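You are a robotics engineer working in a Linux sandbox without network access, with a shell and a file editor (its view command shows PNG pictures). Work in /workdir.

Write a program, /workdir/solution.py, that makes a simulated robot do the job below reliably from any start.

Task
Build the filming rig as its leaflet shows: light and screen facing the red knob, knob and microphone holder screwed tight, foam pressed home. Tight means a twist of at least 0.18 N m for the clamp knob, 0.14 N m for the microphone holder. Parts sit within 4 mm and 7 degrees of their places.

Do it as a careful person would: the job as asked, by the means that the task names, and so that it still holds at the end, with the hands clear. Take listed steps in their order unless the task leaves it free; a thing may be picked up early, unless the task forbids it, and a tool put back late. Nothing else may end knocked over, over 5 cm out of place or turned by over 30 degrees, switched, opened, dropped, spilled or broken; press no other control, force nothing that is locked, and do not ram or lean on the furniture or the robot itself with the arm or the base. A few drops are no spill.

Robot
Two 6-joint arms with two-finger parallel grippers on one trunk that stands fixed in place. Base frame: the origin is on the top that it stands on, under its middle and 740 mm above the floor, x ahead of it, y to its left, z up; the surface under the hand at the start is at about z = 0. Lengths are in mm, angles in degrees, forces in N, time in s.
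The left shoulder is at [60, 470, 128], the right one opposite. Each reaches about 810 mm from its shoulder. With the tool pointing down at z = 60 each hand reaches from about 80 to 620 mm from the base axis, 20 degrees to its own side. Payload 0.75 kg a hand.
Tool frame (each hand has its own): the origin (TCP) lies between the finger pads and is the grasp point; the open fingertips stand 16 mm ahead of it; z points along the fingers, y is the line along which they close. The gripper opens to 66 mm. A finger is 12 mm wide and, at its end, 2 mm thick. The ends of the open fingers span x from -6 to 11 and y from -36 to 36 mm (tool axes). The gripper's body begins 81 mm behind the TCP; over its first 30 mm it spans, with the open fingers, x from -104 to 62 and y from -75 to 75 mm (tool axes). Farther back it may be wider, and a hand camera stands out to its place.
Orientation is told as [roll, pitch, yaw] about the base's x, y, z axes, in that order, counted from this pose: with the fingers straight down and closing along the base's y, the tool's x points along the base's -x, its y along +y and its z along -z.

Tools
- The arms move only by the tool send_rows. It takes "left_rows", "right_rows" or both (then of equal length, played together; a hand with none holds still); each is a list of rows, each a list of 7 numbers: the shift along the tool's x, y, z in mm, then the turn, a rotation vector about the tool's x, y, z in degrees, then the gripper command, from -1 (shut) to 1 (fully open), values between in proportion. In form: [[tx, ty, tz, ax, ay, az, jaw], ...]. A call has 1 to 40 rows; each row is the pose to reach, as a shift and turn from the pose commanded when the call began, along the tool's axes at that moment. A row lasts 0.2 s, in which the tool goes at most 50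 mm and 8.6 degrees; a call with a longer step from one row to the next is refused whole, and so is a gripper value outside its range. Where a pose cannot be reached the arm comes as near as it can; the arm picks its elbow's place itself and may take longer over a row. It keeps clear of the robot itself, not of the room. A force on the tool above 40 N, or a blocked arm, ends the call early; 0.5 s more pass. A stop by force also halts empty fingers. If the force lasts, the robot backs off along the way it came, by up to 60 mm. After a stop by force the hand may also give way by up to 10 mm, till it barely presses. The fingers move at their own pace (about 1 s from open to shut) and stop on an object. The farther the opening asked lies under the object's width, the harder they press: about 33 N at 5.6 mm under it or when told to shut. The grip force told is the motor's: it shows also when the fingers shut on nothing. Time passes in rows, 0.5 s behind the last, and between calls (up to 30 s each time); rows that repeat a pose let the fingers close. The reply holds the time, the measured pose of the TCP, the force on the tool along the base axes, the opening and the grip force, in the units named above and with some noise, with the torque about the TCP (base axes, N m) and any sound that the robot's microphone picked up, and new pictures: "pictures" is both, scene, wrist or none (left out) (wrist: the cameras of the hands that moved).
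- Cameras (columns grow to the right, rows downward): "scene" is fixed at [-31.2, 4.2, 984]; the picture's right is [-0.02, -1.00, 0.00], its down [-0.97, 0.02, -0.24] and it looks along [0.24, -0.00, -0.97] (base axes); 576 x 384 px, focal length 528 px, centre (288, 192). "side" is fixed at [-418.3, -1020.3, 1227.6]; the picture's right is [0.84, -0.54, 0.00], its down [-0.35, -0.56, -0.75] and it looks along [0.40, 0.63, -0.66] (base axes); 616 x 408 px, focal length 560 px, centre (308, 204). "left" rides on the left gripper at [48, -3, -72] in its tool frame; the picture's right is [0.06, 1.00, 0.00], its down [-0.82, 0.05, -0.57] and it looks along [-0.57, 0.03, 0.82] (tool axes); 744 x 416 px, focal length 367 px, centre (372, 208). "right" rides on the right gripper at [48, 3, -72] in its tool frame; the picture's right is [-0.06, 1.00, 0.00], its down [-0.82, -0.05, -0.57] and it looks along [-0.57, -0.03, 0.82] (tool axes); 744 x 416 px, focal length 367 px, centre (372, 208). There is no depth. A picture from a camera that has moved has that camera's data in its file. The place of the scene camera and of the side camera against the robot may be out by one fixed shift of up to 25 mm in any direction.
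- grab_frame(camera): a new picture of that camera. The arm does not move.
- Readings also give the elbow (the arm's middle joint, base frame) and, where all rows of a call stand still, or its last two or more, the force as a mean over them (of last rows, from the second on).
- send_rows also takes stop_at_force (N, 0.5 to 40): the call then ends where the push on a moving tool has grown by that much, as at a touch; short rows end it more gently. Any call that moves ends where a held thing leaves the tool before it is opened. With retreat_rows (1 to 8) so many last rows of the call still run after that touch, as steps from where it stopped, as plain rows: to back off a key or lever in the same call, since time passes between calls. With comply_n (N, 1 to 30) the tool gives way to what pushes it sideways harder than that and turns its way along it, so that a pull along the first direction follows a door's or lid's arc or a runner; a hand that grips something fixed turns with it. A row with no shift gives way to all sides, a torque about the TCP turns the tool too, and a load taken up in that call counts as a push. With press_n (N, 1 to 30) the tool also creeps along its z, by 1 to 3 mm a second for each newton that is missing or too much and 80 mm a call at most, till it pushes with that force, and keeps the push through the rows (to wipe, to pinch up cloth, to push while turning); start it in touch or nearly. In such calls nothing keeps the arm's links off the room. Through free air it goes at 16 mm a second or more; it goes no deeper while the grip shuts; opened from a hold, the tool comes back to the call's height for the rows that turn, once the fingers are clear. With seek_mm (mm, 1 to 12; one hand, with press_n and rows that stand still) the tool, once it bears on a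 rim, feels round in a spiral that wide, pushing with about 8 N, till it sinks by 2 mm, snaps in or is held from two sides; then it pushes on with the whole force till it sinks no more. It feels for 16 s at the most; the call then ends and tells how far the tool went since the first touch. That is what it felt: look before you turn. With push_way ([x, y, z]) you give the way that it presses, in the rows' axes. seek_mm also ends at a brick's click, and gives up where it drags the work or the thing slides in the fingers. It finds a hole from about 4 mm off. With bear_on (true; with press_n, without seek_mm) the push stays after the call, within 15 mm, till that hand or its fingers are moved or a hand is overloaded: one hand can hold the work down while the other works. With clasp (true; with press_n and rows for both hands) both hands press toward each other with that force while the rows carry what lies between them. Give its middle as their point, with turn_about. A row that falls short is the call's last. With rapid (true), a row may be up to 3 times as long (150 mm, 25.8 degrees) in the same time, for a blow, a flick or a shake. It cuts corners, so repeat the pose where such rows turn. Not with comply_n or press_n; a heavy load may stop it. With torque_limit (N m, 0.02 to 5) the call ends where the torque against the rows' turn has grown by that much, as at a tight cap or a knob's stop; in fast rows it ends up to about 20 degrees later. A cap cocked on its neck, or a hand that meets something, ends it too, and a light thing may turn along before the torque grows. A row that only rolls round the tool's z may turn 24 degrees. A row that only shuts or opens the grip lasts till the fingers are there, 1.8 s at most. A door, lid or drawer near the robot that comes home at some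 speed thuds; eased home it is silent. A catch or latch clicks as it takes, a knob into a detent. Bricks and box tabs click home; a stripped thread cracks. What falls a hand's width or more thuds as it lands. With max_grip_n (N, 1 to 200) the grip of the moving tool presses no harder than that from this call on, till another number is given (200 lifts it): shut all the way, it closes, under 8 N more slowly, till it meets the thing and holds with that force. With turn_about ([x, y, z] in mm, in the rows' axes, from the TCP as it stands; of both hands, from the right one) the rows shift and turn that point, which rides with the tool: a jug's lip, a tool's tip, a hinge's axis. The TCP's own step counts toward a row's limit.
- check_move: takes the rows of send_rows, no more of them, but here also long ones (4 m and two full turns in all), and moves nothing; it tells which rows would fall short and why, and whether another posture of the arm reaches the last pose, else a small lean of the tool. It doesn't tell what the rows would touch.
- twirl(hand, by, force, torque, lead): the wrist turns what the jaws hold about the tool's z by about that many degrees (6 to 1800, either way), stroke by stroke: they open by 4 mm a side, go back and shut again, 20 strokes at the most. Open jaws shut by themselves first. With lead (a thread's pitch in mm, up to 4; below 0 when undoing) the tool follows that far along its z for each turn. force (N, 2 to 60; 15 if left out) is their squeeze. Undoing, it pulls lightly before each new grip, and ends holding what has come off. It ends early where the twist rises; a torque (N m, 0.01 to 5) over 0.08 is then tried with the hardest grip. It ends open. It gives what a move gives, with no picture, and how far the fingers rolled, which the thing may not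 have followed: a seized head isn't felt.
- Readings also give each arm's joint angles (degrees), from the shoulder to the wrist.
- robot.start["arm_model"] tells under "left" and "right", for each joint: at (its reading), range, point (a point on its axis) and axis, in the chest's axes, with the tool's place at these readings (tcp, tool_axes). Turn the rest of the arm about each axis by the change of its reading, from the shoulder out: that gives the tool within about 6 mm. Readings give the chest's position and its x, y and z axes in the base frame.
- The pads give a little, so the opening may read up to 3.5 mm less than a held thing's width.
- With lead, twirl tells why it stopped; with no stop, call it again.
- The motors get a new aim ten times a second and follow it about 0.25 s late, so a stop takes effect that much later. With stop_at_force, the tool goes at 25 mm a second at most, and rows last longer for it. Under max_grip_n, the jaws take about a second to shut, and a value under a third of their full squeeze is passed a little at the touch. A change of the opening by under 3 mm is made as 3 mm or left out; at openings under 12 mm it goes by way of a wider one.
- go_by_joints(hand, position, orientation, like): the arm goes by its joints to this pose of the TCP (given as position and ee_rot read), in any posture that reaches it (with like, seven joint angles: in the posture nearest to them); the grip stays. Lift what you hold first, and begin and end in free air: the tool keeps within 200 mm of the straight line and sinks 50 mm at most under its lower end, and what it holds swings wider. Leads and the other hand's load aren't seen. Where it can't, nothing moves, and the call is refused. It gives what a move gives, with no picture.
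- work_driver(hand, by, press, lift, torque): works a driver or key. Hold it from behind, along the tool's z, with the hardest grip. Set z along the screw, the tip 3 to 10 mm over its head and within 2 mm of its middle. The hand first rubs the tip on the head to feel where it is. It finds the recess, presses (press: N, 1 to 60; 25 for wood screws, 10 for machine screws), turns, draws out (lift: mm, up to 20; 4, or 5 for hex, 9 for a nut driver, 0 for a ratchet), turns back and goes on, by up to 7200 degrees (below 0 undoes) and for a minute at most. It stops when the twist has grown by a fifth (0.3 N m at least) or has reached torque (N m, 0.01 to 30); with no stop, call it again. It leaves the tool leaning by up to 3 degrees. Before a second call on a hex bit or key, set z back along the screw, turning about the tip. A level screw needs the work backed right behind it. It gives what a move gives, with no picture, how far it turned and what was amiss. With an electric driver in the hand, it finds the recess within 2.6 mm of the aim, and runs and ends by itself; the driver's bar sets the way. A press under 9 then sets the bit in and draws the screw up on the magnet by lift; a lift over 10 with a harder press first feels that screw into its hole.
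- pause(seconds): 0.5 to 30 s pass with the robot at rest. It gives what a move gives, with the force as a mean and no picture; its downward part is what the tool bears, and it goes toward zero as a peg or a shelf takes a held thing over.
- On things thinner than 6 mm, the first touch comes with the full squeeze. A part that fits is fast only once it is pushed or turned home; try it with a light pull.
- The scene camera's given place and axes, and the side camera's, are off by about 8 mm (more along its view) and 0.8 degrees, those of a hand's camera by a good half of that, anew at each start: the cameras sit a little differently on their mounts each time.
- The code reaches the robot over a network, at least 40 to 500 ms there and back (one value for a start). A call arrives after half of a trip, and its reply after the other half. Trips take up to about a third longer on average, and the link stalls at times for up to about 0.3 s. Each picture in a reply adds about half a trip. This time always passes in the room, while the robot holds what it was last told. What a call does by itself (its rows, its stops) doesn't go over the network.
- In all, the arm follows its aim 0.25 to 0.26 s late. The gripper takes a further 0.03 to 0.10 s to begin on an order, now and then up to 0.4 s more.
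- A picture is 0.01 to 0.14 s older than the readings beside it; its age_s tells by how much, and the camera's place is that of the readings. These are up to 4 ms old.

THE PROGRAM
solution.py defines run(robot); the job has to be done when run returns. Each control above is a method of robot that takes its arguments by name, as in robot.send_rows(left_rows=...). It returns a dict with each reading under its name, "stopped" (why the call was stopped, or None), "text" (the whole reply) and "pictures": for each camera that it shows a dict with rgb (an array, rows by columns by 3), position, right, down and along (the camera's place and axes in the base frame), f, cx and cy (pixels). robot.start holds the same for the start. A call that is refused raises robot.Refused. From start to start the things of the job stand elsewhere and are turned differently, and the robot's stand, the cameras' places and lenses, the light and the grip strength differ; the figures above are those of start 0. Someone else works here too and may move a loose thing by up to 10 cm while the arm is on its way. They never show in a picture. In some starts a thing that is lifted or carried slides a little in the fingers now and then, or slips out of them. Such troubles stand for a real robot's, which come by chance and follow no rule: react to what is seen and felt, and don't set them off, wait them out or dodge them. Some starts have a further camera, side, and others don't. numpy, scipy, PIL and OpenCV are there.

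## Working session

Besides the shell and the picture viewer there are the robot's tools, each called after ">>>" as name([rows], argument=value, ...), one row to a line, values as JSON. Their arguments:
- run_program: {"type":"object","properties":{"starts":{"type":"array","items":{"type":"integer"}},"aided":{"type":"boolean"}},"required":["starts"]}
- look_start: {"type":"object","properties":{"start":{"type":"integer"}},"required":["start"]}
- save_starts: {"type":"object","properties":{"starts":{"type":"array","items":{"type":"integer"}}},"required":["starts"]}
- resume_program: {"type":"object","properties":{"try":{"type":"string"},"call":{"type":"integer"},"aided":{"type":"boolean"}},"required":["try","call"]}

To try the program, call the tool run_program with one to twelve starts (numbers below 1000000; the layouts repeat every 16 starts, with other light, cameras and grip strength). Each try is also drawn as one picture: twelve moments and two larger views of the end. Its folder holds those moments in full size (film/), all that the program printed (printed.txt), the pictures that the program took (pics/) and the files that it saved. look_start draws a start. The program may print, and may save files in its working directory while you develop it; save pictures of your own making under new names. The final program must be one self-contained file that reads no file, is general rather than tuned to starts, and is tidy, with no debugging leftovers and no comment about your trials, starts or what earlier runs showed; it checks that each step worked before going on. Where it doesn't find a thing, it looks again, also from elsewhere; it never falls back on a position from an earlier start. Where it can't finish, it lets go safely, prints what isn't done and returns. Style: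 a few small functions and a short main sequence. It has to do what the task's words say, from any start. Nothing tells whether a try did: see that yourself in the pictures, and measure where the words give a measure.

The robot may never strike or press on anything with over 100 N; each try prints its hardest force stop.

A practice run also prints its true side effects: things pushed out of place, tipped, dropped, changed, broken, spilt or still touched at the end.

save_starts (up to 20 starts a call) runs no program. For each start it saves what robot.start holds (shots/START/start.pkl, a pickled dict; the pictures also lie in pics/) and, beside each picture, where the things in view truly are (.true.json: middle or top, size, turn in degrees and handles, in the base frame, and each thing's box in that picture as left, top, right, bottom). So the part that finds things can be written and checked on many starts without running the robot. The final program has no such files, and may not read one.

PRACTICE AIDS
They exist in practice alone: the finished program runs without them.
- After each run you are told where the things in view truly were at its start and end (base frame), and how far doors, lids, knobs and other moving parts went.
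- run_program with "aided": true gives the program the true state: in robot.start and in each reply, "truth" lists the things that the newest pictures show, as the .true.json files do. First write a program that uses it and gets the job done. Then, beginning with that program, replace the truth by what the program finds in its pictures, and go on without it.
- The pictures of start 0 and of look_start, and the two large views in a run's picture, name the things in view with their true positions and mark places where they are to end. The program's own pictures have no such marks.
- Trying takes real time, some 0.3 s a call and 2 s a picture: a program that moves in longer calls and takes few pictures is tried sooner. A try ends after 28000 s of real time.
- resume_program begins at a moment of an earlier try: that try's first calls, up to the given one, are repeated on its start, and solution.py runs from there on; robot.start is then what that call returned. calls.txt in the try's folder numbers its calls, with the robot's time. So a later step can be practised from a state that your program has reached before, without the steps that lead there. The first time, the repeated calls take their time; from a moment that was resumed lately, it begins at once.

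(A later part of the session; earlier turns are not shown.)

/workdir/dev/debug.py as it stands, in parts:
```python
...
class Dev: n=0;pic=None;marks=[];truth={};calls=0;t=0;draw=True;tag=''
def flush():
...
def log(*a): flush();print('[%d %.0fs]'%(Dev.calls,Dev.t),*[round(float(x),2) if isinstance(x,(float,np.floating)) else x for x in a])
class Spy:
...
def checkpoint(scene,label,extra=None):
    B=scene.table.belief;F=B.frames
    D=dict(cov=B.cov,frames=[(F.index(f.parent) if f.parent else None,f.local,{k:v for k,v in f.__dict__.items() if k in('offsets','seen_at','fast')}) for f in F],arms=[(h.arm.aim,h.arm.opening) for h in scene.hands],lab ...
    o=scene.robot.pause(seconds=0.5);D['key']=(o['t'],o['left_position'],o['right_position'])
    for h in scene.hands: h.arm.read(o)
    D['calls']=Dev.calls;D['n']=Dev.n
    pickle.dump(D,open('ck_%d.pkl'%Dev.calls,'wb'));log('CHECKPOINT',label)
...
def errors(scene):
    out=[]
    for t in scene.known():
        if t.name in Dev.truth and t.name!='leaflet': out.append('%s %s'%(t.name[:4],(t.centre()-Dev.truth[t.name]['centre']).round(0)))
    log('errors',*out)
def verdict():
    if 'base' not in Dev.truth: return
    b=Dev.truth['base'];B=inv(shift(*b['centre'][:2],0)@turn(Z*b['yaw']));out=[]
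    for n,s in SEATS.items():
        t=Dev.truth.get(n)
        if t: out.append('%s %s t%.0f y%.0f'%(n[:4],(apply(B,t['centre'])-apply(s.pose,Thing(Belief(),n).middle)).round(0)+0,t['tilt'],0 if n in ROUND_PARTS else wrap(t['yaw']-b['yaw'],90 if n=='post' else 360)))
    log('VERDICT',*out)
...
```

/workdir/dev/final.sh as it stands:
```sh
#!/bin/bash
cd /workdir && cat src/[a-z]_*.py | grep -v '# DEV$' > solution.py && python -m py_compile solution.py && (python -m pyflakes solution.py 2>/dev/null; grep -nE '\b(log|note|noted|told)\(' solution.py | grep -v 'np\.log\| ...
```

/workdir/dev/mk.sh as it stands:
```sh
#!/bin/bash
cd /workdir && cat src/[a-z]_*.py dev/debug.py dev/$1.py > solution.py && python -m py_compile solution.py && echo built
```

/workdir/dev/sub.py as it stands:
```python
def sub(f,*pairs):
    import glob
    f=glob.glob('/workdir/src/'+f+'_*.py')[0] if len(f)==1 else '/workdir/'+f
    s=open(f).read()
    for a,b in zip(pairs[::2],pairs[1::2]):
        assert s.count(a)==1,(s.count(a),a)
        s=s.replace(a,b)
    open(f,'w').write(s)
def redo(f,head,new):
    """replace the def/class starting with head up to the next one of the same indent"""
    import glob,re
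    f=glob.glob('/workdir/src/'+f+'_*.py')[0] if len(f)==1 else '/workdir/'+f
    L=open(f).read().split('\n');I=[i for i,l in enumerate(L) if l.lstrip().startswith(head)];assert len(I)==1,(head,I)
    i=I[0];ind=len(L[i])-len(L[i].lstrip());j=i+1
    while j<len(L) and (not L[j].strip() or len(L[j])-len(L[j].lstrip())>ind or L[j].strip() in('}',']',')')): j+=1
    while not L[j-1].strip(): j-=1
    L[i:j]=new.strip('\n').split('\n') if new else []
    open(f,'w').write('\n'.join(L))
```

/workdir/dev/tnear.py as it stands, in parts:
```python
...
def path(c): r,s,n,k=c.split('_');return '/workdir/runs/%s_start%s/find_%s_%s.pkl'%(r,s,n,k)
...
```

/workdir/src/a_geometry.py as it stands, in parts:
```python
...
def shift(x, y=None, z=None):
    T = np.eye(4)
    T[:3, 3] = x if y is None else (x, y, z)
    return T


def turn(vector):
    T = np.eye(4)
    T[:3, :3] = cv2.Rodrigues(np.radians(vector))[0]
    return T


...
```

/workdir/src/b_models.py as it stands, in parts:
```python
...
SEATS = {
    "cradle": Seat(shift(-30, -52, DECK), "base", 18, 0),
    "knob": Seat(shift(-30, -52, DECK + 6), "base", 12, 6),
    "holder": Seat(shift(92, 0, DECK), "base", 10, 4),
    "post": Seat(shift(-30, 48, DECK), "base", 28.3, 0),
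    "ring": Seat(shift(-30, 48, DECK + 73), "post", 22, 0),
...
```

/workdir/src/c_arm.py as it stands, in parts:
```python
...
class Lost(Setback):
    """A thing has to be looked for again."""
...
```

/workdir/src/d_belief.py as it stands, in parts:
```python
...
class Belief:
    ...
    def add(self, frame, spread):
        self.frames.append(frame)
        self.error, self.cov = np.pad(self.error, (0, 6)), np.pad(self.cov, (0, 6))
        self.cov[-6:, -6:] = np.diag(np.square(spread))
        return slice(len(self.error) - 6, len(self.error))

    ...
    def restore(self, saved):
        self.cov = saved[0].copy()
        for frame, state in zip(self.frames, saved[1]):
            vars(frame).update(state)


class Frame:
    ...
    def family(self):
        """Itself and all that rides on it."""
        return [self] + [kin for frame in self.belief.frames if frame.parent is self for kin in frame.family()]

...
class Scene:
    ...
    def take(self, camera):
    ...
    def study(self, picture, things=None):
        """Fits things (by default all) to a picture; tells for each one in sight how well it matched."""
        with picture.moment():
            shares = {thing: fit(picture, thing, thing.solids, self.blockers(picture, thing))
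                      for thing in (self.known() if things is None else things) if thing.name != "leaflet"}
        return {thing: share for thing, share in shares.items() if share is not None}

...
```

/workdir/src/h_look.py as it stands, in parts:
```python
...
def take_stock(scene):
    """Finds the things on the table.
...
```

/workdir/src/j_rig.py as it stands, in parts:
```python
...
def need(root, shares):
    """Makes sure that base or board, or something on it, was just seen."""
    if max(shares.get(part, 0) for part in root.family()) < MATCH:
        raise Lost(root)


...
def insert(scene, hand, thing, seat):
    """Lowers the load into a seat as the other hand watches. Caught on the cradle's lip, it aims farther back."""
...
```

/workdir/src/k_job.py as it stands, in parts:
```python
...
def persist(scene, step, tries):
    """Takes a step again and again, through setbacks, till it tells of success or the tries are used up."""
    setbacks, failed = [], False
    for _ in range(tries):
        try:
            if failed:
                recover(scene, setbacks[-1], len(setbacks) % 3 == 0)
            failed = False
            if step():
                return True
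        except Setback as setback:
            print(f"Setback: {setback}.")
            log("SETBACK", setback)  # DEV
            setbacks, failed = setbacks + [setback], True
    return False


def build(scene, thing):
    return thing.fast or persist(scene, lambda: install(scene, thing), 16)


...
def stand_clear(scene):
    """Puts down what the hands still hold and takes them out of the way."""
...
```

```bash
cd /workdir && cat dev/r1.py dev/r3.py dev/debug.py dev/sum.sh
```

```text
def run(robot):
    robot=Spy(robot)
    try:
        scene,D=restore(robot)
        if not D:
            persist(scene,lambda:take_stock(scene),3);errors(scene)
        for name in SEATS:
            thing=scene.things[name]
            if thing.fast: continue
            checkpoint(scene,name)
            ok=build(scene,thing)
            errors(scene);log('RESULT',name,ok)
            if not ok or name==LAST: break
        checkpoint(scene,'end')
        if ok and LAST=='foam': log('RECHECK',[still_fast(scene,n) for n in ("ring","phone")])
        persist(scene,lambda:stand_clear(scene),3)
        for c in scene.cameras: scene.study(scene.take(c))
        verdict()
    except Exception: flush();traceback.print_exc(file=__import__('sys').stdout)
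    flush();print(time.process_time());print(' '*3000)
LAST='foam'
def run(robot):
    robot=Spy(robot)
    try:
        scene,D=restore(robot)
        if not D:
            persist(scene,lambda:take_stock(scene),3);errors(scene)
        else: DROP.clear()
        for name in SEATS:
            thing=scene.things[name]
            if thing.fast or name in SKIP: continue
            if D and D['extra'] and D['label']==name: recover(scene,Setback('x'),False)
            else: checkpoint(scene,name)
            ok=persist(scene, lambda: install(scene, thing), 8)
            errors(scene);log('RESULT',name,ok)
            if name==LAST or not ok: break
        persist(scene,lambda:stand_clear(scene),3)
        for c in scene.cameras: scene.study(scene.take(c))
        verdict()
    except Exception: flush();traceback.print_exc(file=__import__('sys').stdout)
    flush();print(time.process_time());print(' '*3000)

_travel=travel
def travel(scene,hand,q,opening=None):
    L=[t for t in scene.loads(hand) if t.name in DROP]
    if not L: return _travel(scene,hand,q,opening)
    thing=L[0];DROP.discard(thing.name);arm=hand.arm;send=arm.send
    def cut(aims,**o):
        arm.send=send;n=1+int(abs(arm.q[0]*1000))%3
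        steps=untwist(inv(forward(arm.aim)[0])@forward(aims[:n+1])[0])
        jaw=[-1]*n+[2*(arm.gap+5)/WIDEST-1]
        rows=np.c_[steps,jaw[:len(steps)]];arm.read(arm.robot.send_rows(**{arm.name+'_rows':np.vstack([rows,rows[-1]]).tolist()}));arm.aim=arm.q if arm.reply['stopped'] else aims[n]
        return dict(stopped=None)
    arm.send=cut;_travel(scene,hand,q,opening)
    arm.opening=arm.gap;draw_back(hand,45*Z);arm.grip(0)
    for c in scene.cameras[:1]: scene.take(c)
    log('DROPPED',Dev.truth.get(thing.name));checkpoint(scene,thing.name,'dropped')
    raise Setback('INJECTED %s gap %.1f'%(thing.name,hand.arm.gap))
_init=Search.__init__
def init2(self,scene,thing,pictures,near=None):
    seats=near
    if near is not None or Dev.calls>50:
        import copy
        r=scene.robot;scene.robot=None
        for h in scene.hands: h.arm.robot=None;h.arm.__dict__.pop('send',None)
        P=[copy.copy(p) for p in pictures]
        for p in P: p.rgb=p.rgb.astype(np.uint8);p.__dict__.pop('edge_distances',None)
        import io
        class Pk(pickle.Pickler):
            def persistent_id(s,o): return o.__name__ if isinstance(o,type) and globals().get(o.__name__) is o and o.__module__==Scene.__module__ else None
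        try:
            with open('find_%s_%d.pkl'%(thing.name,Dev.calls),'wb') as f: Pk(f).dump((scene,thing,P,seats,dict(Dev.truth)))
        except Exception as e: print('nodump',e)
        scene.robot=r
        for h in scene.hands: h.arm.robot=r
    return _init(self,scene,thing,pictures,near)
Search.__init__=init2
DUMP=();LAST='post';SKIP=();DROP=set()

# ---------------------------------------------------------------- DEV
import pickle,os,time,json,traceback
np.set_printoptions(suppress=True,linewidth=220,precision=2)
TRUE={'filming rig base':'base','parts board':'board','leaflet':'leaflet','phone cradle':'cradle','clamp knob':'knob','microphone holder':'holder','square post':'post','ring light':'ring','phone':'phone','microphone':'microphone','foam cover':'foam'}
class Dev: n=0;pic=None;marks=[];truth={};calls=0;t=0;draw=True;tag=''
def flush():
    for p,marks in Dev.pics.items():
        line=' '.join('%s %.2f/%d%s'%(n[:4],s,len(uv),'!%d'%su if su>16 else '') for n,(uv,g,s,su,T) in marks.items())
        print('  pic',getattr(p,'n',0),p.camera.name,line)
        if Dev.draw:
            im=np.ascontiguousarray(np.clip(255*(p.rgb/255)**0.8,0,255).astype(np.uint8)[...,::-1]);im=cv2.resize(im,None,fx=2,fy=2,interpolation=cv2.INTER_LINEAR)
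            for n,(uv,g,s,su,T) in marks.items():
                for a,b in zip(uv,g): cv2.circle(im,tuple(np.round((a*2+.5)*16).astype(int)),18,(0,255,0) if b>.5 else (0,255,255) if b>0 else (0,0,255),-1,cv2.LINE_AA,4)
            cv2.imwrite('v%03d%s.jpg'%(getattr(p,'n',0),'s' if list(marks)==['ring'] and os.path.exists('v%03d.jpg'%getattr(p,'n',0)) else ''),im,[1,80])
            with open('fits.pkl','ab') as f: pickle.dump((getattr(p,'n',0),p.camera.name,float(p.rgb.sum(dtype=float)),p.f,marks),f)
    Dev.pics={}
Dev.pics={}
def note(picture,thing,points,good,share,surprise):
    Dev.pics.setdefault(picture,{})[thing.name]=(picture.project(points).astype(np.float32),good.astype(np.float16),share,surprise,inv(picture.camera.pose())@thing.pose())
def noted(pictures,thing,trials):
    if len(trials)>1:
        own=max(trials,key=first)[1]
        for p in pictures:
            B=thing.belief;S=B.save();fit(p,thing,thing.solids,Dev.scene.blockers(p,thing));B.restore(S)
        flush();print('  trials',*['/'.join('%.2f'%s[thing] for s in t[1] if s) for t in trials])
    flush()
def log(*a): flush();print('[%d %.0fs]'%(Dev.calls,Dev.t),*[round(float(x),2) if isinstance(x,(float,np.floating)) else x for x in a])
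class Spy:
    def __init__(s,r): s.r=r;s.start=r.start;s.Refused=r.Refused;s.tape=[];s.see(r.start)
    def see(s,o):
        for t in o.get('truth') or []:
            if t['name'] in TRUE: Dev.truth[TRUE[t['name']]]=t
        Dev.t=o.get('t',Dev.t)
    def __getattr__(s,k):
        def f(**kw):
            try: o=getattr(s.r,k)(**kw)
            except s.Refused as e: s.tape.append((k,kw,str(e)));raise
            s.see(o);Dev.calls+=1;s.tape.append((k,kw,o))
            if o.get('stopped'): log('STOP',k,o['stopped'][:110])
            if 'heard' in o.get('text',''): log('HEARD',told(o)[-60:])
            return o
        return f
_take=Scene.take
def take2(self,camera):
    Dev.scene=self;p=_take(self,camera);Dev.n+=1;p.n=Dev.n;return p
Scene.take=take2
def true_pose(thing,t=None):
    t=t or Dev.truth[thing.name];R=turn(Z*t['yaw'])
    if thing.name=='leaflet': return shift(*t['centre'][:2],0)@R@shift(0,-96,1.5)@turn(X*-30.3)
    if t['tilt']>60: R=turn(Z*(t['yaw']+180))@turn(Y*t['tilt']);return shift(t['centre'])@R@shift(-thing.middle)
    return shift(*t['centre'][:2],t['foot_top_z'][0])@R@shift(-thing.middle*[1,1,0])
def checkpoint(scene,label,extra=None):
    B=scene.table.belief;F=B.frames
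    D=dict(cov=B.cov,frames=[(F.index(f.parent) if f.parent else None,f.local,{k:v for k,v in f.__dict__.items() if k in('offsets','seen_at','fast')}) for f in F],arms=[(h.arm.aim,h.arm.opening) for h in scene.hands],label=label,extra=extra)
    o=scene.robot.pause(seconds=0.5);D['key']=(o['t'],o['left_position'],o['right_position'])
    for h in scene.hands: h.arm.read(o)
    D['calls']=Dev.calls;D['n']=Dev.n
    pickle.dump(D,open('ck_%d.pkl'%Dev.calls,'wb'));log('CHECKPOINT',label)
def restore(robot):
    import glob
    o=robot.start
    if o['t']==0: return Scene(robot),None
    for f in sorted(glob.glob('/workdir/runs/*/ck_*.pkl'),key=os.path.getmtime)[::-1]:
        D=pickle.load(open(f,'rb'))
        if abs(D['key'][0]-o['t'])<1.5 and norm(np.r_[D['key'][1],D['key'][2]]-np.r_[o['left_position'],o['right_position']])<2: break
    else: raise Exception('no checkpoint %s'%o['t'])
    o['pictures']={n:dict(position=0*X,right=X,down=Y,along=Z) for n in ('scene','side')[:len(D['frames'])-18]};scene=Scene(robot)
    for n in SIDE: o['pictures'][n]=dict(f=367,cx=372,cy=208,rgb=np.zeros((416,744,3),np.uint8))
    B=scene.table.belief;F=B.frames;B.cov=D['cov'];assert len(F)==len(D['frames'])
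    for fr,(p,l,x) in zip(F,D['frames']): fr.parent=None if p is None else F[p];fr.local=l;fr.__dict__.update(x)
    for n in list(SEATS)[:(list(SEATS)+['end']).index(D['label'])]: scene.things[n].fast=True
    for h,a in zip(scene.hands,D['arms']): h.arm.aim,h.arm.opening=a[:2]
    Dev.calls=D['calls'];Dev.n=D['n'];log('RESTORED',f,D['label']);return scene,D
def errors(scene):
    out=[]
    for t in scene.known():
        if t.name in Dev.truth and t.name!='leaflet': out.append('%s %s'%(t.name[:4],(t.centre()-Dev.truth[t.name]['centre']).round(0)))
    log('errors',*out)
def verdict():
    if 'base' not in Dev.truth: return
    b=Dev.truth['base'];B=inv(shift(*b['centre'][:2],0)@turn(Z*b['yaw']));out=[]
    for n,s in SEATS.items():
        t=Dev.truth.get(n)
        if t: out.append('%s %s t%.0f y%.0f'%(n[:4],(apply(B,t['centre'])-apply(s.pose,Thing(Belief(),n).middle)).round(0)+0,t['tilt'],0 if n in ROUND_PARTS else wrap(t['yaw']-b['yaw'],90 if n=='post' else 360)))
    log('VERDICT',*out)
def told(o): return ' | '.join(l for l in o['text'].split('\n') if not l.startswith(('left_','right_','chest','t:','right joints','left joints')))
def jac(A):
    T=forward(A.q)[0];d=forward(A.q+0.01*np.eye(6))[0]
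    return np.c_[(d[:,:3,3]-T[:3,3])/1000,np.radians(rotvec(d@inv(T)))]/np.radians(0.01)
def tau(A): return jac(A)@np.r_[A.force,A.torque]
#!/bin/bash
# sum.sh RUNPREFIX : setbacks and verdicts
for d in $(ls -d /workdir/runs/$1_start* | sort -V); do echo "== $(basename $d) $(grep -c 'RESULT.*True' $d/printed.txt)/8"; grep -E "SETBACK|RESULT.*False|VERDICT|Error|Exception|HEARD|STOP" $d/printed.txt | grep -v "torque\|heard: snap" | cut -c1-${W:-230} | head -${N:-9}; done
```

```bash
cd /workdir && cp -r src src_bak8 && dev/final.sh && awk 'length>120' solution.py && cp solution.py final_v3.py
```

```text
2134 solution.py
0
```

```bash
cd /workdir && grep -l "isn't where" runs/0[3-5]*/printed.txt | while read f; do echo $f $(grep -h "^Setback" $f | sort | uniq -c | tr '\n' ' ' | cut -c1-200); done | tail -40; ls runs/051_start208
```

```text
runs/031_start10/printed.txt 1 Setback: the cradle isn't where it was. 2 Setback: the right hand stopped in row 3 (right hand): the held thing left the tool; the commanded pose is now the measured one.
runs/031_start5/printed.txt 1 Setback: the foam isn't where it was.
runs/033_start28/printed.txt 1 Setback: the knob isn't where it was. 1 Setback: the right hand stopped in row 2 (right hand): the held thing left the tool; the commanded pose is now the measured one. 6 Setback:
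runs/037_start21/printed.txt 1 Setback: the holder isn't where it was.
runs/037_start22/printed.txt 1 Setback: the holder isn't where it was. 1 Setback: the phone isn't where it was.
runs/037_start7/printed.txt 1 Setback: the foam isn't where it was.
runs/038_start26/printed.txt 1 Setback: the knob isn't where it was.
runs/038_start27/printed.txt 1 Setback: the holder isn't where it was.
runs/038_start30/printed.txt 1 Setback: the cradle isn't where it was.
runs/039_start17/printed.txt 1 Setback: INJECTED cradle gap 0.0. 1 Setback: INJECTED foam gap 26.2. 1 Setback: INJECTED holder gap 0.0. 1 Setback: INJECTED knob gap 0.0. 1 Setback: INJECTED microphon
runs/039_start18/printed.txt 1 Setback: INJECTED cradle gap 0.0. 1 Setback: INJECTED foam gap 26.3. 1 Setback: INJECTED holder gap 0.0. 1 Setback: INJECTED knob gap 0.0. 1 Setback: INJECTED microphon
runs/039_start26/printed.txt 1 Setback: INJECTED cradle gap 0.0. 1 Setback: INJECTED foam gap 25.8. 1 Setback: INJECTED holder gap 0.0. 1 Setback: INJECTED knob gap 0.0. 1 Setback: INJECTED microphon
runs/040_start100/printed.txt 1 Setback: the holder isn't where it was.
runs/040_start97/printed.txt 1 Setback: the knob isn't where it was.
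runs/042_start112/printed.txt 1 Setback: the knob isn't where it was.
runs/042_start119/printed.txt 1 Setback: the cradle isn't where it was.
runs/042_start122/printed.txt 1 Setback: the cradle isn't where it was.
runs/044_start27/printed.txt 1 Setback: INJECTED phone gap 0.0. 1 Setback: the cradle isn't where it was.
runs/047_start130/printed.txt 1 Setback: INJECTED foam gap 0.0. 1 Setback: INJECTED microphone gap 0.0. 1 Setback: INJECTED post gap 0.0. 1 Setback: INJECTED ring gap 0.0. 2 Setback: something holds t
runs/047_start135/printed.txt 1 Setback: INJECTED foam gap 0.0. 1 Setback: INJECTED post gap 0.0. 1 Setback: INJECTED ring gap 23.6. 3 Setback: the base can't be found. 1 Setback: the base isn't where
runs/047_start141/printed.txt 1 Setback: INJECTED foam gap 0.0. 1 Setback: INJECTED microphone gap 0.0. 1 Setback: INJECTED post gap 0.0. 1 Setback: INJECTED ring gap 0.0. 2 Setback: the base isn't wh
runs/048_start135/printed.txt 1 Setback: the holder isn't where it was.
calls.txt
film.png
printed.txt
solution.py
```

```bash
cd /workdir && python - <<'E'
import sys;sys.path.insert(0,'dev')
from sub import *
sub('k',"        except Setback as setback:","        except (Setback, scene.robot.Refused) as setback:")
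E
cat > dev/r5.py <<'E'
def run(robot):
    robot=Spy(robot);Dev.draw=False
    try:
        scene,D=restore(robot)
        if not D:
            persist(scene,lambda:take_stock(scene),3);errors(scene)
        for name in SEATS:
            thing=scene.things[name]
            if thing.fast or name in ('knob','holder'): continue
            checkpoint(scene,name)
            if name in MOVES:
                t=scene.things[MOVES[name][0]];t.local=shift(*MOVES[name][1][:2],0)@t.local@turn(Z*MOVES[name][1][2]);log('MOVED',t.name)
            ok=build(scene,thing)
            errors(scene);log('RESULT',name,ok)
            if not ok or name==LAST: break
        persist(scene,lambda:stand_clear(scene),3)
        for c in scene.cameras: scene.study(scene.take(c))
        verdict()
    except Exception: flush();traceback.print_exc(file=__import__('sys').stdout)
    flush();print(time.process_time());print(' '*3000)
LAST='ring'
MOVES=dict(cradle=('base',(45,-40,12)),post=('board',(-30,60,10)),ring=('base',(-20,-60,-10)))
E
dev/mk.sh r5
```

```text
built
```

>>> run_program(starts=[316,317,318], aided=true)

```text
start 316: the program ran to its end; ended at 791 s after 294 calls; force stops 0; side effects: none; picture: runs/055_start316/film.png
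truly, at the start (base frame, mm): filming rig base middle [212.0, 21.0, 22.0], turned 79.0 degrees; square post middle [372.0, 209.0, 60.0], turned -105.0 degrees; ring light middle [511.0, 224.0, 104.0], turned -105.0 degrees; phone cradle middle [284.0, -207.0, 17.0], turned 74.0 degrees; phone middle [448.0, 241.0, 47.0], turned -105.0 degrees; microphone middle [402.0, 88.0, 45.0], turned -99.0 degrees; clamp knob middle [170.0, -260.0, 13.0], turned 158.0 degrees; microphone holder middle [387.0, -228.0, 14.0], turned -1.0 degrees; foam cover middle [123.0, -197.0, 21.0], turned -80.0 degrees; leaflet middle [560.0, -131.0, 133.0], turned -86.0 degrees; parts board middle [448.0, 241.0, 20.0], turned -105.0 degrees
truly, at the end (base frame, mm): filming rig base middle [212.0, 21.0, 22.0], turned 79.0 degrees; square post middle [159.0, 1.0, 64.0], turned -12.0 degrees; ring light middle [159.0, 1.0, 175.0], turned 78.0 degrees; phone cradle middle [234.0, -15.0, 33.0], turned 78.0 degrees; phone middle [448.0, 241.0, 47.0], turned -105.0 degrees; microphone middle [402.0, 88.0, 45.0], turned -99.0 degrees; clamp knob middle [170.0, -260.0, 13.0], turned 158.0 degrees; microphone holder middle [387.0, -228.0, 14.0], turned -1.0 degrees; foam cover middle [123.0, -197.0, 21.0], turned -80.0 degrees; parts board middle [448.0, 241.0, 20.0], turned -105.0 degrees

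start 317: the program ran to its end; ended at 752 s after 311 calls; force stops 0; side effects: none; picture: runs/055_start317/film.png
truly, at the start (base frame, mm): filming rig base middle [233.0, -62.0, 22.0], turned 91.0 degrees; square post middle [97.0, 180.0, 60.0], turned -94.0 degrees; ring light middle [231.0, 221.0, 104.0], turned -94.0 degrees; phone cradle middle [180.0, -275.0, 17.0], turned -19.0 degrees; phone middle [166.0, 225.0, 47.0], turned -94.0 degrees; microphone middle [58.0, 117.0, 45.0], turned -148.0 degrees; clamp knob middle [261.0, -232.0, 13.0], turned 56.0 degrees; microphone holder middle [39.0, -215.0, 14.0], turned 70.0 degrees; foam cover middle [100.0, -320.0, 21.0], turned 176.0 degrees; leaflet middle [451.0, -204.0, 133.0], turned -96.0 degrees; parts board middle [166.0, 225.0, 20.0], turned -94.0 degrees
truly, at the end (base frame, mm): filming rig base middle [233.0, -62.0, 22.0], turned 91.0 degrees; square post middle [186.0, -93.0, 64.0], turned -179.0 degrees; ring light middle [186.0, -93.0, 175.0], turned 91.0 degrees; phone cradle middle [263.0, -91.0, 33.0], turned 91.0 degrees; phone middle [166.0, 225.0, 47.0], turned -94.0 degrees; microphone middle [58.0, 117.0, 45.0], turned -148.0 degrees; clamp knob middle [261.0, -232.0, 13.0], turned 56.0 degrees; microphone holder middle [39.0, -215.0, 14.0], turned 70.0 degrees; foam cover middle [100.0, -320.0, 21.0], turned 176.0 degrees; leaflet middle [451.0, -204.0, 133.0], turned -96.0 degrees; parts board middle [166.0, 225.0, 20.0], turned -94.0 degrees

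start 318: the program ran to its end; ended at 2613 s after 799 calls; force stops 0; side effects: rig lamp on the floor; picture: runs/055_start318/film.png
truly, at the start (base frame, mm): filming rig base middle [210.0, 9.0, 22.0], turned 24.0 degrees; square post middle [400.0, 287.0, 60.0], turned -109.0 degrees; ring light middle [539.0, 293.0, 104.0], turned -109.0 degrees; phone cradle middle [428.0, -241.0, 17.0], turned 143.0 degrees; phone middle [477.0, 314.0, 47.0], turned -109.0 degrees; microphone middle [395.0, 190.0, 15.0], turned -22.0 degrees; clamp knob middle [203.0, -232.0, 13.0], turned 95.0 degrees; microphone holder middle [460.0, 134.0, 14.0], turned 106.0 degrees; foam cover middle [473.0, -68.0, 21.0], turned -136.0 degrees; parts board middle [477.0, 314.0, 20.0], turned -109.0 degrees; leaflet middle [627.0, -45.0, 133.0], turned -92.0 degrees
truly, at the end (base frame, mm): filming rig base middle [210.0, 9.0, 22.0], turned 24.0 degrees; square post middle [163.0, 41.0, 64.0], turned 25.0 degrees; ring light middle [-774.0, -192.0, -729.0], turned 180.0 degrees; phone cradle middle [194.0, -29.0, 33.0], turned 24.0 degrees; phone middle [477.0, 314.0, 47.0], turned -109.0 degrees; microphone middle [395.0, 190.0, 15.0], turned -22.0 degrees; clamp knob middle [203.0, -232.0, 13.0], turned 95.0 degrees; microphone holder middle [460.0, 134.0, 14.0], turned 106.0 degrees; foam cover middle [473.0, -68.0, 21.0], turned -136.0 degrees; parts board middle [477.0, 314.0, 20.0], turned -109.0 degrees
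```

```bash
cd /workdir && dev/sum.sh 055; awk '/CHECKPOINT ring/,0' runs/055_start318/printed.txt | grep -v "^  pic\|spot\|trials" | head -70 | cut -c1-260
```

```text
== 055_start316 3/8
[58 168s] SETBACK the base isn't where it was
[120 327s] SETBACK the post isn't where it was
[235 645s] SETBACK the base isn't where it was
[294 790s] VERDICT crad [-1.  1.  0.] t0 y-1 knob [-254.   40.  -22.] t0 y0 hold [-303. -219.  -34.] t86 y0 post [0. 0. 0.] t0 y-1 ring [0. 0. 1.] t0 y-1 phon [ 291. -189.  -10.] t0 y176 micr [  10. -174.  -55.] t0 y0 foam [-323. 
== 055_start317 3/8
[58 150s] SETBACK the base isn't where it was
[89 230s] STOP send_rows stopped in row 5 (right hand): the held thing left the tool; the commanded pose is now the measured one
[89 230s] SETBACK the right hand stopped in row 5 (right hand): the held thing left the tool; the commanded pose is now the measured one
[154 387s] SETBACK the post isn't where it was
[253 615s] SETBACK the base isn't where it was
[311 751s] VERDICT crad [0. 0. 0.] t0 y0 knob [-140.   27.  -22.] t0 y0 hold [-242.  197.  -34.] t86 y0 post [0. 0. 0.] t0 y0 ring [0. 0. 1.] t0 y0 phon [318.  62. -10.] t0 y175 micr [ 90. 172. -55.] t0 y0 foam [-348.  137. -118.]
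== 055_start318 2/8
[58 173s] SETBACK the base isn't where it was
[114 302s] SETBACK the post isn't where it was
[233 611s] HEARD heard: thud, thud, thud
[253 668s] SETBACK the ring isn't where it was
[329 940s] SETBACK the ring can't be found
[365 1069s] SETBACK the ring can't be found
[401 1197s] SETBACK the ring can't be found
[437 1325s] SETBACK the ring can't be found
[473 1452s] SETBACK the ring can't be found
[195 520s] CHECKPOINT ring
[195 520s] MOVED base
[195 520s] plan ring 111 137 [2.7] 2.65
[195 520s] leg left [   7.13    0.    159.65   -0.   -120.     -0.  ] [148.92 -16.36  88.3 ]
[201 543s]   settle 2 [-0.3   0.69  0.37] [-0.03 -0.36  0.53  0.2  -0.01 -0.31]
[203 547s] at grasp [ 0.33 -0.45 -0.62  0.13 -0.18 -0.31] [ 14.4 -13.5   1.2]
[204 549s] gripped ring 19.7 20 33.4
[206 552s] lifted [-0.05  0.    0.54 -0.27  0.67  0.08] 19.7
[207 561s] vantage right 53 0.45 [ 120.05 -103.3   260.86]
[209 567s]   socket -0.01
[211 567s]   socket 0.0
[211 567s] hover [ 5.09  1.18 38.3   0.37 -0.64 -0.53] in hand [-133.9     0.57   88.3    -0.2   120.6    -0.4 ]
[216 584s]   settle 5 [-0.3   0.2   0.02] [-0.11 -0.52  0.31 -0.34 -0.17  0.06]
[218 584s]   socket 0.05
[218 584s] hover [-0.06  0.58 28.79  0.01 -0.19 -0.15] in hand [-133.74    0.75   87.57   -0.14  120.36   -0.44]
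[229 604s]   sink 27.59 27.5 27.86 [ 3.  2.  2.  3.  3.  3. -1.  2.  2.  3.  4.  3.] 
[231 604s]   socket 0.1
[231 604s] lowered [-4.31  3.6   0.85  0.1  -0.34  1.13] in hand [-133.83    0.73   87.78   -0.15  120.37   -0.39]
[233 611s] HEARD heard: thud, thud, thud
[235 611s] inspect ring [-4.31  3.6   0.86  0.1  -0.34  1.12] [4.56 4.55 6.02 4.5  4.51 4.59]
[237 621s] vantage left 69 0.39 [115.69  64.54 217.71]
[239 628s] inspect ring [-3.98  3.87  0.77  0.09 -0.34  0.87] [4.79 4.79 6.34 4.74 4.75 4.83]
[239 628s] vantage left 69 0.54 [111.44  76.58 294.48]
[241 631s] inspect ring [-3.97  3.91  0.69  0.09 -0.35  0.88] [5.02 5.02 6.65 4.98 4.98 5.06]
[241 631s] vantage left 69 0.58 [183.24  86.19 191.44]
[243 636s] inspect ring [-3.98  3.89  0.72  0.09 -0.34  0.89] [6.74 6.74 8.95 6.71 6.71 6.77]
[245 644s] vantage right 86 0.32 [163.87 -69.79 190.67]
[247 649s] inspect ring [-4.01  3.86  0.77  0.08 -0.33  0.89] [6.91 6.9  9.17 6.87 6.88 6.93]
[247 649s] vantage right 86 0.44 [244.63 -76.02 195.92]
[249 654s] inspect ring [-15.12  -7.41  -8.82   6.47 -20.4   -8.77] [1.41 1.79 0.86 0.42 0.67 1.08]
[249 654s] vantage right 86 0.51 [ 105.25 -127.05  195.59]
[251 660s] inspect ring [-15.12  -7.62  -8.71   6.46 -20.41  -8.76] [2.05 2.31 2.15 1.56 1.64 1.85]
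[251 660s] plan ring 111 149 [1.9] 1.94
[251 660s] leg right [   6.41   -8.84  159.     20.53 -116.4  -116.4 ] [150.37 -21.39  88.3 ]
Setback: the ring isn't where it was.
[253 668s] SETBACK the ring isn't where it was
[277 728s] refound base [0.88] [208.89   4.11  21.7 ] [0. 0. 1.] [210.0, 9.0, 22.0]
[297 802s] refound ring [0.68 0.66] [-75.78  33.17 159.69] [0.34 0.14 0.93] [-774.0, -192.0, -729.0]
Setback: the ring can't be found.
[329 940s] SETBACK the ring can't be found
Setback: the ring can't be found.
[365 1069s] SETBACK the ring can't be found
Setback: the ring can't be found.
[401 1197s] SETBACK the ring can't be found
Setback: the ring can't be found.
[437 1325s] SETBACK the ring can't be found
Setback: the ring can't be found.
[473 1452s] SETBACK the ring can't be found
Setback: the ring can't be found.
[509 1581s] SETBACK the ring can't be found
Setback: the ring can't be found.
[545 1708s] SETBACK the ring can't be found
Setback: the ring can't be found.
[581 1838s] SETBACK the ring can't be found
Setback: the ring can't be found.
[617 1965s] SETBACK the ring can't be found
Setback: the ring can't be found.
[653 2091s] SETBACK the ring can't be found
Setback: the ring can't be found.
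[689 2218s] SETBACK the ring can't be found
Setback: the ring can't be found.
[725 2344s] SETBACK the ring can't be found
Setback: the ring can't be found.
[761 2469s] SETBACK the ring can't be found
Setback: the ring can't be found.
[797 2595s] SETBACK the ring can't be found
[797 2595s] errors base [-1. -5. -0.] crad [-1. -6. -1.] post [-1. -6. -2.] boar [ 2. -7.  0.] phon [ 3. -7. -0.] knob [-3. -6. -1.] hold [ 0. -8. -0.] micr [ 0. -7. -0.] foam [-1. -8. -0.]
[797 2595s] RESULT ring False
[799 2595s] VERDICT crad [0. 1. 0.] t0 y0 knob [ -74. -165.  -22.] t0 y0 hold [187.  13. -34.] t86 y0 post [0. 0. 0.] t0 y1 ring [-951.  169. -903.] t91 y156 phon [398. 170. -10.] t0 y-133 micr [151.  90. -85.] t83 y0 foam [ 117. -177. -118.] t0 y0
390.128350571
```

View /workdir/runs/055_start318/film.png

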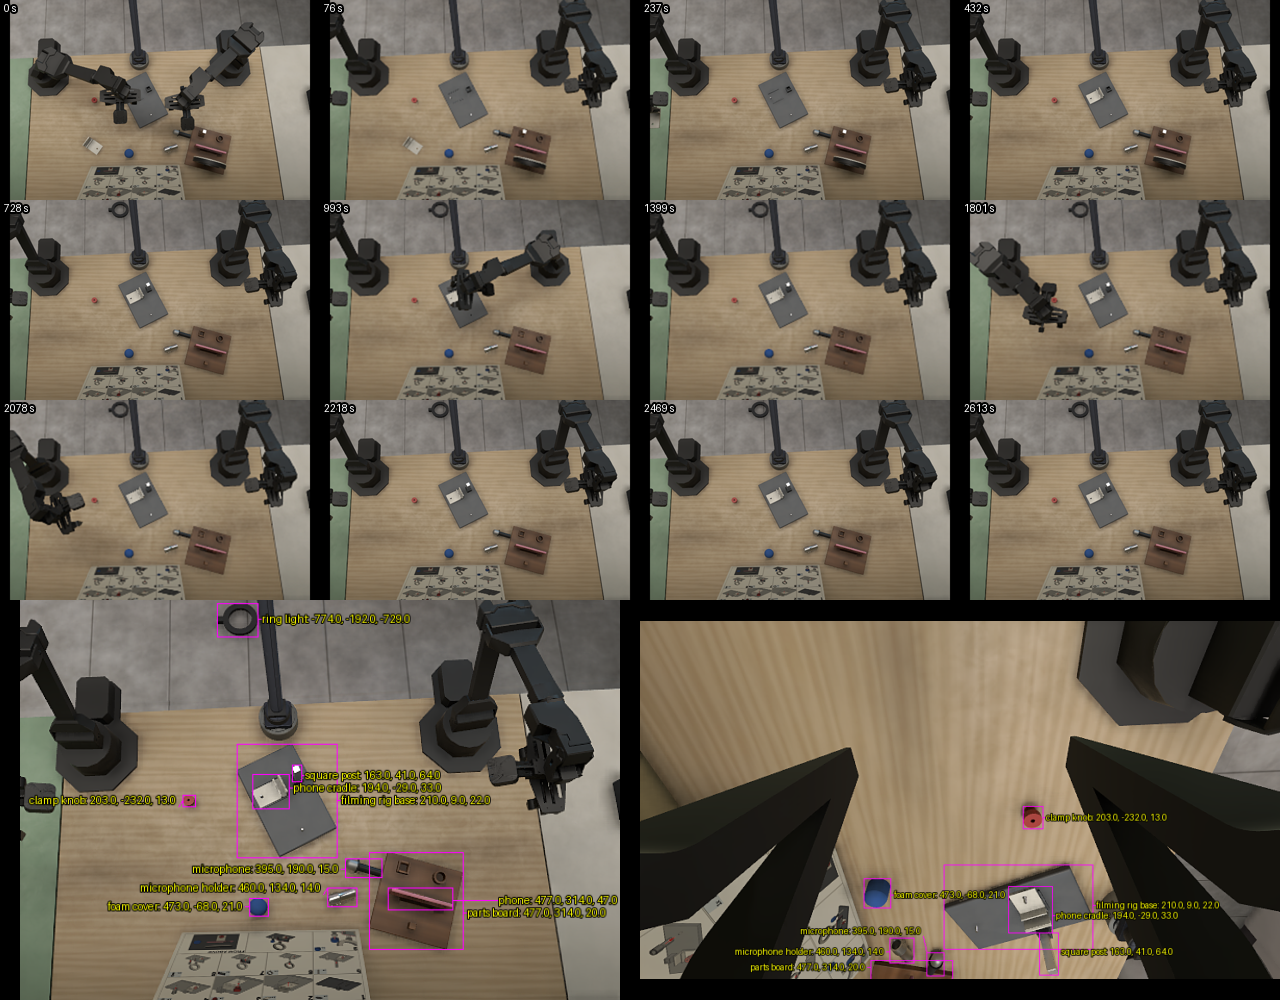

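```bash
cd /workdir && awk '/CHECKPOINT ring/,0' runs/055_start318/printed.txt | head -40 | cut -c1-220; echo; for s in 316 317; do awk '/CHECKPOINT ring/,0' runs/055_start$s/printed.txt | head -22 | grep "pic\|SETB" | cut -c1-220; done
```

```text
[195 520s] CHECKPOINT ring
[195 520s] MOVED base
[195 520s] plan ring 111 137 [2.7] 2.65
[195 520s] leg left [   7.13    0.    159.65   -0.   -120.     -0.  ] [148.92 -16.36  88.3 ]
  pic 68 left boar 0.87/194 phon 0.99/22 ring 0.98/178
[201 543s]   settle 2 [-0.3   0.69  0.37] [-0.03 -0.36  0.53  0.2  -0.01 -0.31]
  pic 69 left boar 0.96/186 phon 0.98/22 ring 0.95/178
[203 547s] at grasp [ 0.33 -0.45 -0.62  0.13 -0.18 -0.31] [ 14.4 -13.5   1.2]
[204 549s] gripped ring 19.7 20 33.4
  pic 70 left ring 0.94/134
[206 552s] lifted [-0.05  0.    0.54 -0.27  0.67  0.08] 19.7
[207 561s] vantage right 53 0.45 [ 120.05 -103.3   260.86]
  pic 71 right base 0.26/107 post 0.57/72 boar 0.97/32 hold 0.94/34 micr 1.00/41 foam 1.00/28 ring 0.86/569
  trials 0.88 0.89 0.86 0.88
  pic 71 right ring 0.94/59
[209 567s]   socket -0.01
  pic 72 right base 0.23/99 post 0.66/70 boar 1.00/32 hold 0.88/33 micr 1.00/40 foam 1.00/28 ring 0.89/566
  pic 73 left crad 0.40/91 ring 0.94/134
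  trials 0.87/0.95 0.96/0.90 0.86/0.96 0.95/0.89 0.86/0.96 0.96/0.89 0.86/0.95 0.93/0.77
  pic 72 right ring 0.96/59
[211 567s]   socket 0.0
[211 567s] hover [ 5.09  1.18 38.3   0.37 -0.64 -0.53] in hand [-133.9     0.57   88.3    -0.2   120.6    -0.4 ]
[216 584s]   settle 5 [-0.3   0.2   0.02] [-0.11 -0.52  0.31 -0.34 -0.17  0.06]
  pic 74 right base 0.24/102 post 0.64/55 boar 0.95/31 phon 1.00/16 hold 0.90/32 micr 1.00/40 foam 0.97/28 ring 0.87/550
  pic 75 left crad 0.35/116 ring 0.95/134
  trials 0.81/0.95 0.95/0.82 0.87/0.95 0.95/0.82 0.79/0.95 0.93/0.82 0.87/0.95 0.95/0.82
  pic 74 right ring 0.98/56
[218 584s]   socket 0.05
[218 584s] hover [-0.06  0.58 28.79  0.01 -0.19 -0.15] in hand [-133.74    0.75   87.57   -0.14  120.36   -0.44]
[229 604s]   sink 27.59 27.5 27.86 [ 3.  2.  2.  3.  3.  3. -1.  2.  2.  3.  4.  3.] 
  pic 76 right base 0.25/98 post 0.69/46 boar 0.99/38 phon 1.00/22 hold 0.80/32 micr 0.97/40 foam 1.00/28 ring 0.81/533
  pic 77 left crad 0.23/120 ring 0.94/134
  trials 0.83/0.92 0.94/0.80 0.81/0.92 0.94/0.80 0.89/0.94 0.95/0.79 0.89/0.94 0.95/0.81
  pic 76 right ring 0.95/52
[231 604s]   socket 0.1
[231 604s] lowered [-4.31  3.6   0.85  0.1  -0.34  1.13] in hand [-133.83    0.73   87.78   -0.15  120.37   -0.39]
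[233 611s] HEARD heard: thud, thud, thud
  pic 78 left base 0.01/90 crad 0.05/204 ring 0.33/356
  pic 79 right base 0.21/98 post 0.42/26 boar 0.92/35 phon 1.00/25 hold 0.92/33 micr 1.00/40 foam 1.00/29 ring 0.31/597
  trials 0.21/0.20 0.23/0.25 0.20/0.22 0.22/0.24 0.29/0.33 0.35/0.29 0.29/0.31 0.32/0.30

  pic 72 left base 0.30/150 crad 0.37/90 post 0.55/19 phon 0.83/28 hold 0.93/22 micr 0.97/106 ring 0.97/93
  pic 73 left base 0.28/152 crad 0.36/103 post 0.59/20 phon 0.89/32 micr 0.97/113 ring 0.96/93
  pic 74 left base 0.25/204 crad 0.20/147 post 0.46/49 micr 0.97/117 foam 1.00/14 ring 0.89/93
  pic 75 left ring 0.94/90
  pic 76 right boar 0.97/48 ring 0.78/355
  pic 76 right ring 0.84/64
  pic 77 right boar 0.93/90 phon 0.96/34 ring 0.89/228
  pic 87 left base 0.12/108 boar 0.95/256 phon 0.98/50 ring 0.97/72
  pic 88 left base 0.08/105 boar 0.97/237 phon 0.96/53 ring 0.92/73
  pic 89 left base 0.00/56 boar 0.95/211 phon 0.99/50 ring 0.93/77
  pic 90 right base 0.13/90 post 0.18/67 boar 0.94/271 phon 1.00/62 hold 0.91/84 ring 0.95/603
  pic 90 right ring 0.89/58
  pic 91 right base 0.11/96 post 0.23/70 boar 0.93/279 phon 1.00/62 hold 0.95/84 ring 0.95/606
  pic 92 left base 0.06/79 crad 0.07/289 boar 0.91/105 phon 0.95/24 ring 0.91/78
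  pic 91 right ring 0.93/58
```

```bash
cd /workdir && cat > dev/needstat.py <<'E'
import glob,re,numpy as np
rows=[]
for f in sorted(glob.glob('runs/03[7-8]*/printed.txt')+glob.glob('runs/04[0-3]*/printed.txt')):
    fam={'base'};cur={};name=None
    for l in open(f):
        if 'CHECKPOINT' in l: name=l.split()[-1][:4]
        if 'RESULT' in l and 'True' in l: fam.add(l.split()[3][:4])
        if l.startswith('  pic'):
            n=int(l.split()[1]);cur.setdefault(n,{}).update({a:float(b) for a,b in re.findall(r'(\w+) (-?[\d.]+)/\d+',l)})
        if ' hover ' in l or ' height ' in l:
            last=sorted(cur)[-(2 if 'hover' in l else 1):];S={}
            for n in last:
                for a,b in cur[n].items():
                    if a in fam or ('height' in l and a==name): S[a]=max(S.get(a,-9),b)
            rows.append((np.mean(list(S.values())) if S else 0,f.split('/')[1],l[:24],name,S))
rows.sort(key=lambda r:r[0]);print(len(rows))
for r in rows[:25]: print('%.2f'%r[0],*r[1:])
print(np.percentile([r[0] for r in rows],[1,5,25,50]))
rows=[r for r in rows if 'base' in r[4]];rows.sort(key=lambda r:r[4]['base'])
for r in rows[:12]: print('%.2f'%r[0],*r[1:])
E
python dev/needstat.py
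```

```text
1283
0.00 037_start19 [480 1048s] hover [ 1.3  phon {}
0.00 037_start19 [484 1054s] hover [ 0.5  phon {}
0.00 037_start7 [460 983s] hover [ 0.66  phon {}
0.00 037_start7 [463 986s] hover [-0.22  phon {}
0.00 037_start7 [479 1003s] hover [ 0.07 phon {}
0.00 038_start23 [500 1206s] hover [ 0.35 phon {}
0.00 038_start23 [504 1214s] hover [ 0.65 phon {}
0.00 038_start23 [517 1231s] hover [ 3.18 phon {}
0.00 038_start23 [524 1245s] hover [ 1.5  phon {}
0.00 038_start23 [530 1257s] hover [ 0.41 phon {}
0.00 038_start27 [401 878s] hover [ 0.15  ring {}
0.00 038_start27 [405 883s] hover [ 0.05  ring {}
0.00 038_start35 [524 1237s] hover [-1.47 phon {}
0.00 038_start35 [529 1246s] hover [-0.28 phon {}
0.00 038_start47 [472 1019s] hover [-1.38 phon {}
0.00 038_start47 [476 1025s] hover [ 2.35 phon {}
0.00 038_start47 [479 1029s] hover [ 0.23 phon {}
0.00 040_start100 [497 1404s] hover [ 0.52 phon {}
0.00 040_start100 [503 1419s] hover [-0.61 phon {}
0.00 040_start47 [456 1033s] hover [ 0.15 phon {}
0.00 040_start99 [514 1196s] hover [-4.61 phon {}
0.00 040_start99 [518 1203s] hover [-0.18 phon {}
0.53 038_start47 [490 1038s] hover [ 0.39 phon {'hold': 0.53}
0.67 040_start97 [414 1052s] hover [ 0.17 ring {'post': 0.67}
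0.75 038_start47 [466 1008s] hover [ 0.43 phon {'hold': 0.75}
[0.         0.87258333 0.935      0.95666667]
0.79 040_start47 [450 1023s] hover [-5.23 phon {'base': 0.76, 'hold': 0.82}
0.90 037_start22 [511 1210s] hover [ 1.51 micr {'base': 0.81, 'crad': 0.97, 'hold': 0.93, 'ring': 0.84, 'phon': 0.96}
0.95 040_start99 [467 1095s] hover [-3.66 ring {'base': 0.81, 'crad': 0.97, 'knob': 1.0, 'post': 0.98, 'hold': 0.97}
0.82 037_start22 [62 167s] hover [ 0.15 - crad {'base': 0.82}
0.91 040_start47 [574 1249s] hover [-0.31 foam {'ring': 0.81, 'micr': 0.96, 'base': 0.82, 'crad': 0.96, 'knob': 0.98, 'hold': 0.83, 'phon': 1.0}
0.82 037_start20 [635 1394s] hover [-0.53 foam {'ring': 0.93, 'micr': 0.98, 'base': 0.85, 'crad': 0.75, 'knob': 0.44, 'hold': 0.84, 'phon': 0.97}
0.92 038_start45 [533 1120s] hover [-3.98 phon {'base': 0.87, 'crad': 0.93, 'knob': 0.99, 'hold': 0.86, 'ring': 0.88, 'post': 0.96}
0.92 042_start114 [278 704s] hover [ 0.08  ring {'post': 0.96, 'base': 0.87}
0.93 042_start114 [274 697s] hover [ 0.95  ring {'post': 0.97, 'base': 0.88}
0.89 037_start21 [58 170s] hover [ 0.13   crad {'base': 0.89}
0.92 037_start22 [514 1215s] hover [ 0.37 micr {'base': 0.89, 'crad': 0.97, 'hold': 0.9, 'ring': 0.88, 'phon': 0.96}
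0.93 038_start35 [653 1506s] hover [-2.48 foam {'base': 0.89, 'crad': 0.91, 'knob': 1.0, 'post': 0.91, 'ring': 0.93, 'phon': 0.96, 'micr': 0.9}
```

```bash
cd /workdir && python - <<'E'
import sys;sys.path.insert(0,'dev')
from sub import *
redo('j','def need(','''def need(root, shares):
    """Makes sure that base or board and what stands on it, as far as in sight, were just seen in their places."""
    if np.mean([shares[part] for part in root.family() if part in shares] or 0) < 0.6:
        raise Lost(root)''')
E
dev/mk.sh r5
```

```text
built
```

>>> resume_program(try="055_start318", call=195, aided=true)

```text
start 318: the program ran to its end; ended at 747 s after 87 calls; force stops 0; side effects: none; picture: runs/056_start318/film.png
truly, at the start (base frame, mm): filming rig base middle [210.0, 9.0, 22.0], turned 24.0 degrees; square post middle [400.0, 287.0, 60.0], turned -109.0 degrees; ring light middle [539.0, 293.0, 104.0], turned -109.0 degrees; phone cradle middle [428.0, -241.0, 17.0], turned 143.0 degrees; phone middle [477.0, 314.0, 47.0], turned -109.0 degrees; microphone middle [395.0, 190.0, 15.0], turned -22.0 degrees; clamp knob middle [203.0, -232.0, 13.0], turned 95.0 degrees; microphone holder middle [460.0, 134.0, 14.0], turned 106.0 degrees; foam cover middle [473.0, -68.0, 21.0], turned -136.0 degrees; parts board middle [477.0, 314.0, 20.0], turned -109.0 degrees; leaflet middle [627.0, -45.0, 133.0], turned -92.0 degrees
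truly, at the end (base frame, mm): filming rig base middle [210.0, 9.0, 22.0], turned 24.0 degrees; square post middle [162.0, 41.0, 64.0], turned 24.0 degrees; ring light middle [162.0, 41.0, 175.0], turned 24.0 degrees; phone cradle middle [194.0, -29.0, 33.0], turned 24.0 degrees; phone middle [477.0, 314.0, 47.0], turned -109.0 degrees; microphone middle [395.0, 190.0, 15.0], turned -22.0 degrees; clamp knob middle [203.0, -232.0, 13.0], turned 95.0 degrees; microphone holder middle [460.0, 134.0, 14.0], turned 106.0 degrees; foam cover middle [473.0, -68.0, 21.0], turned -136.0 degrees; parts board middle [477.0, 314.0, 20.0], turned -109.0 degrees
```

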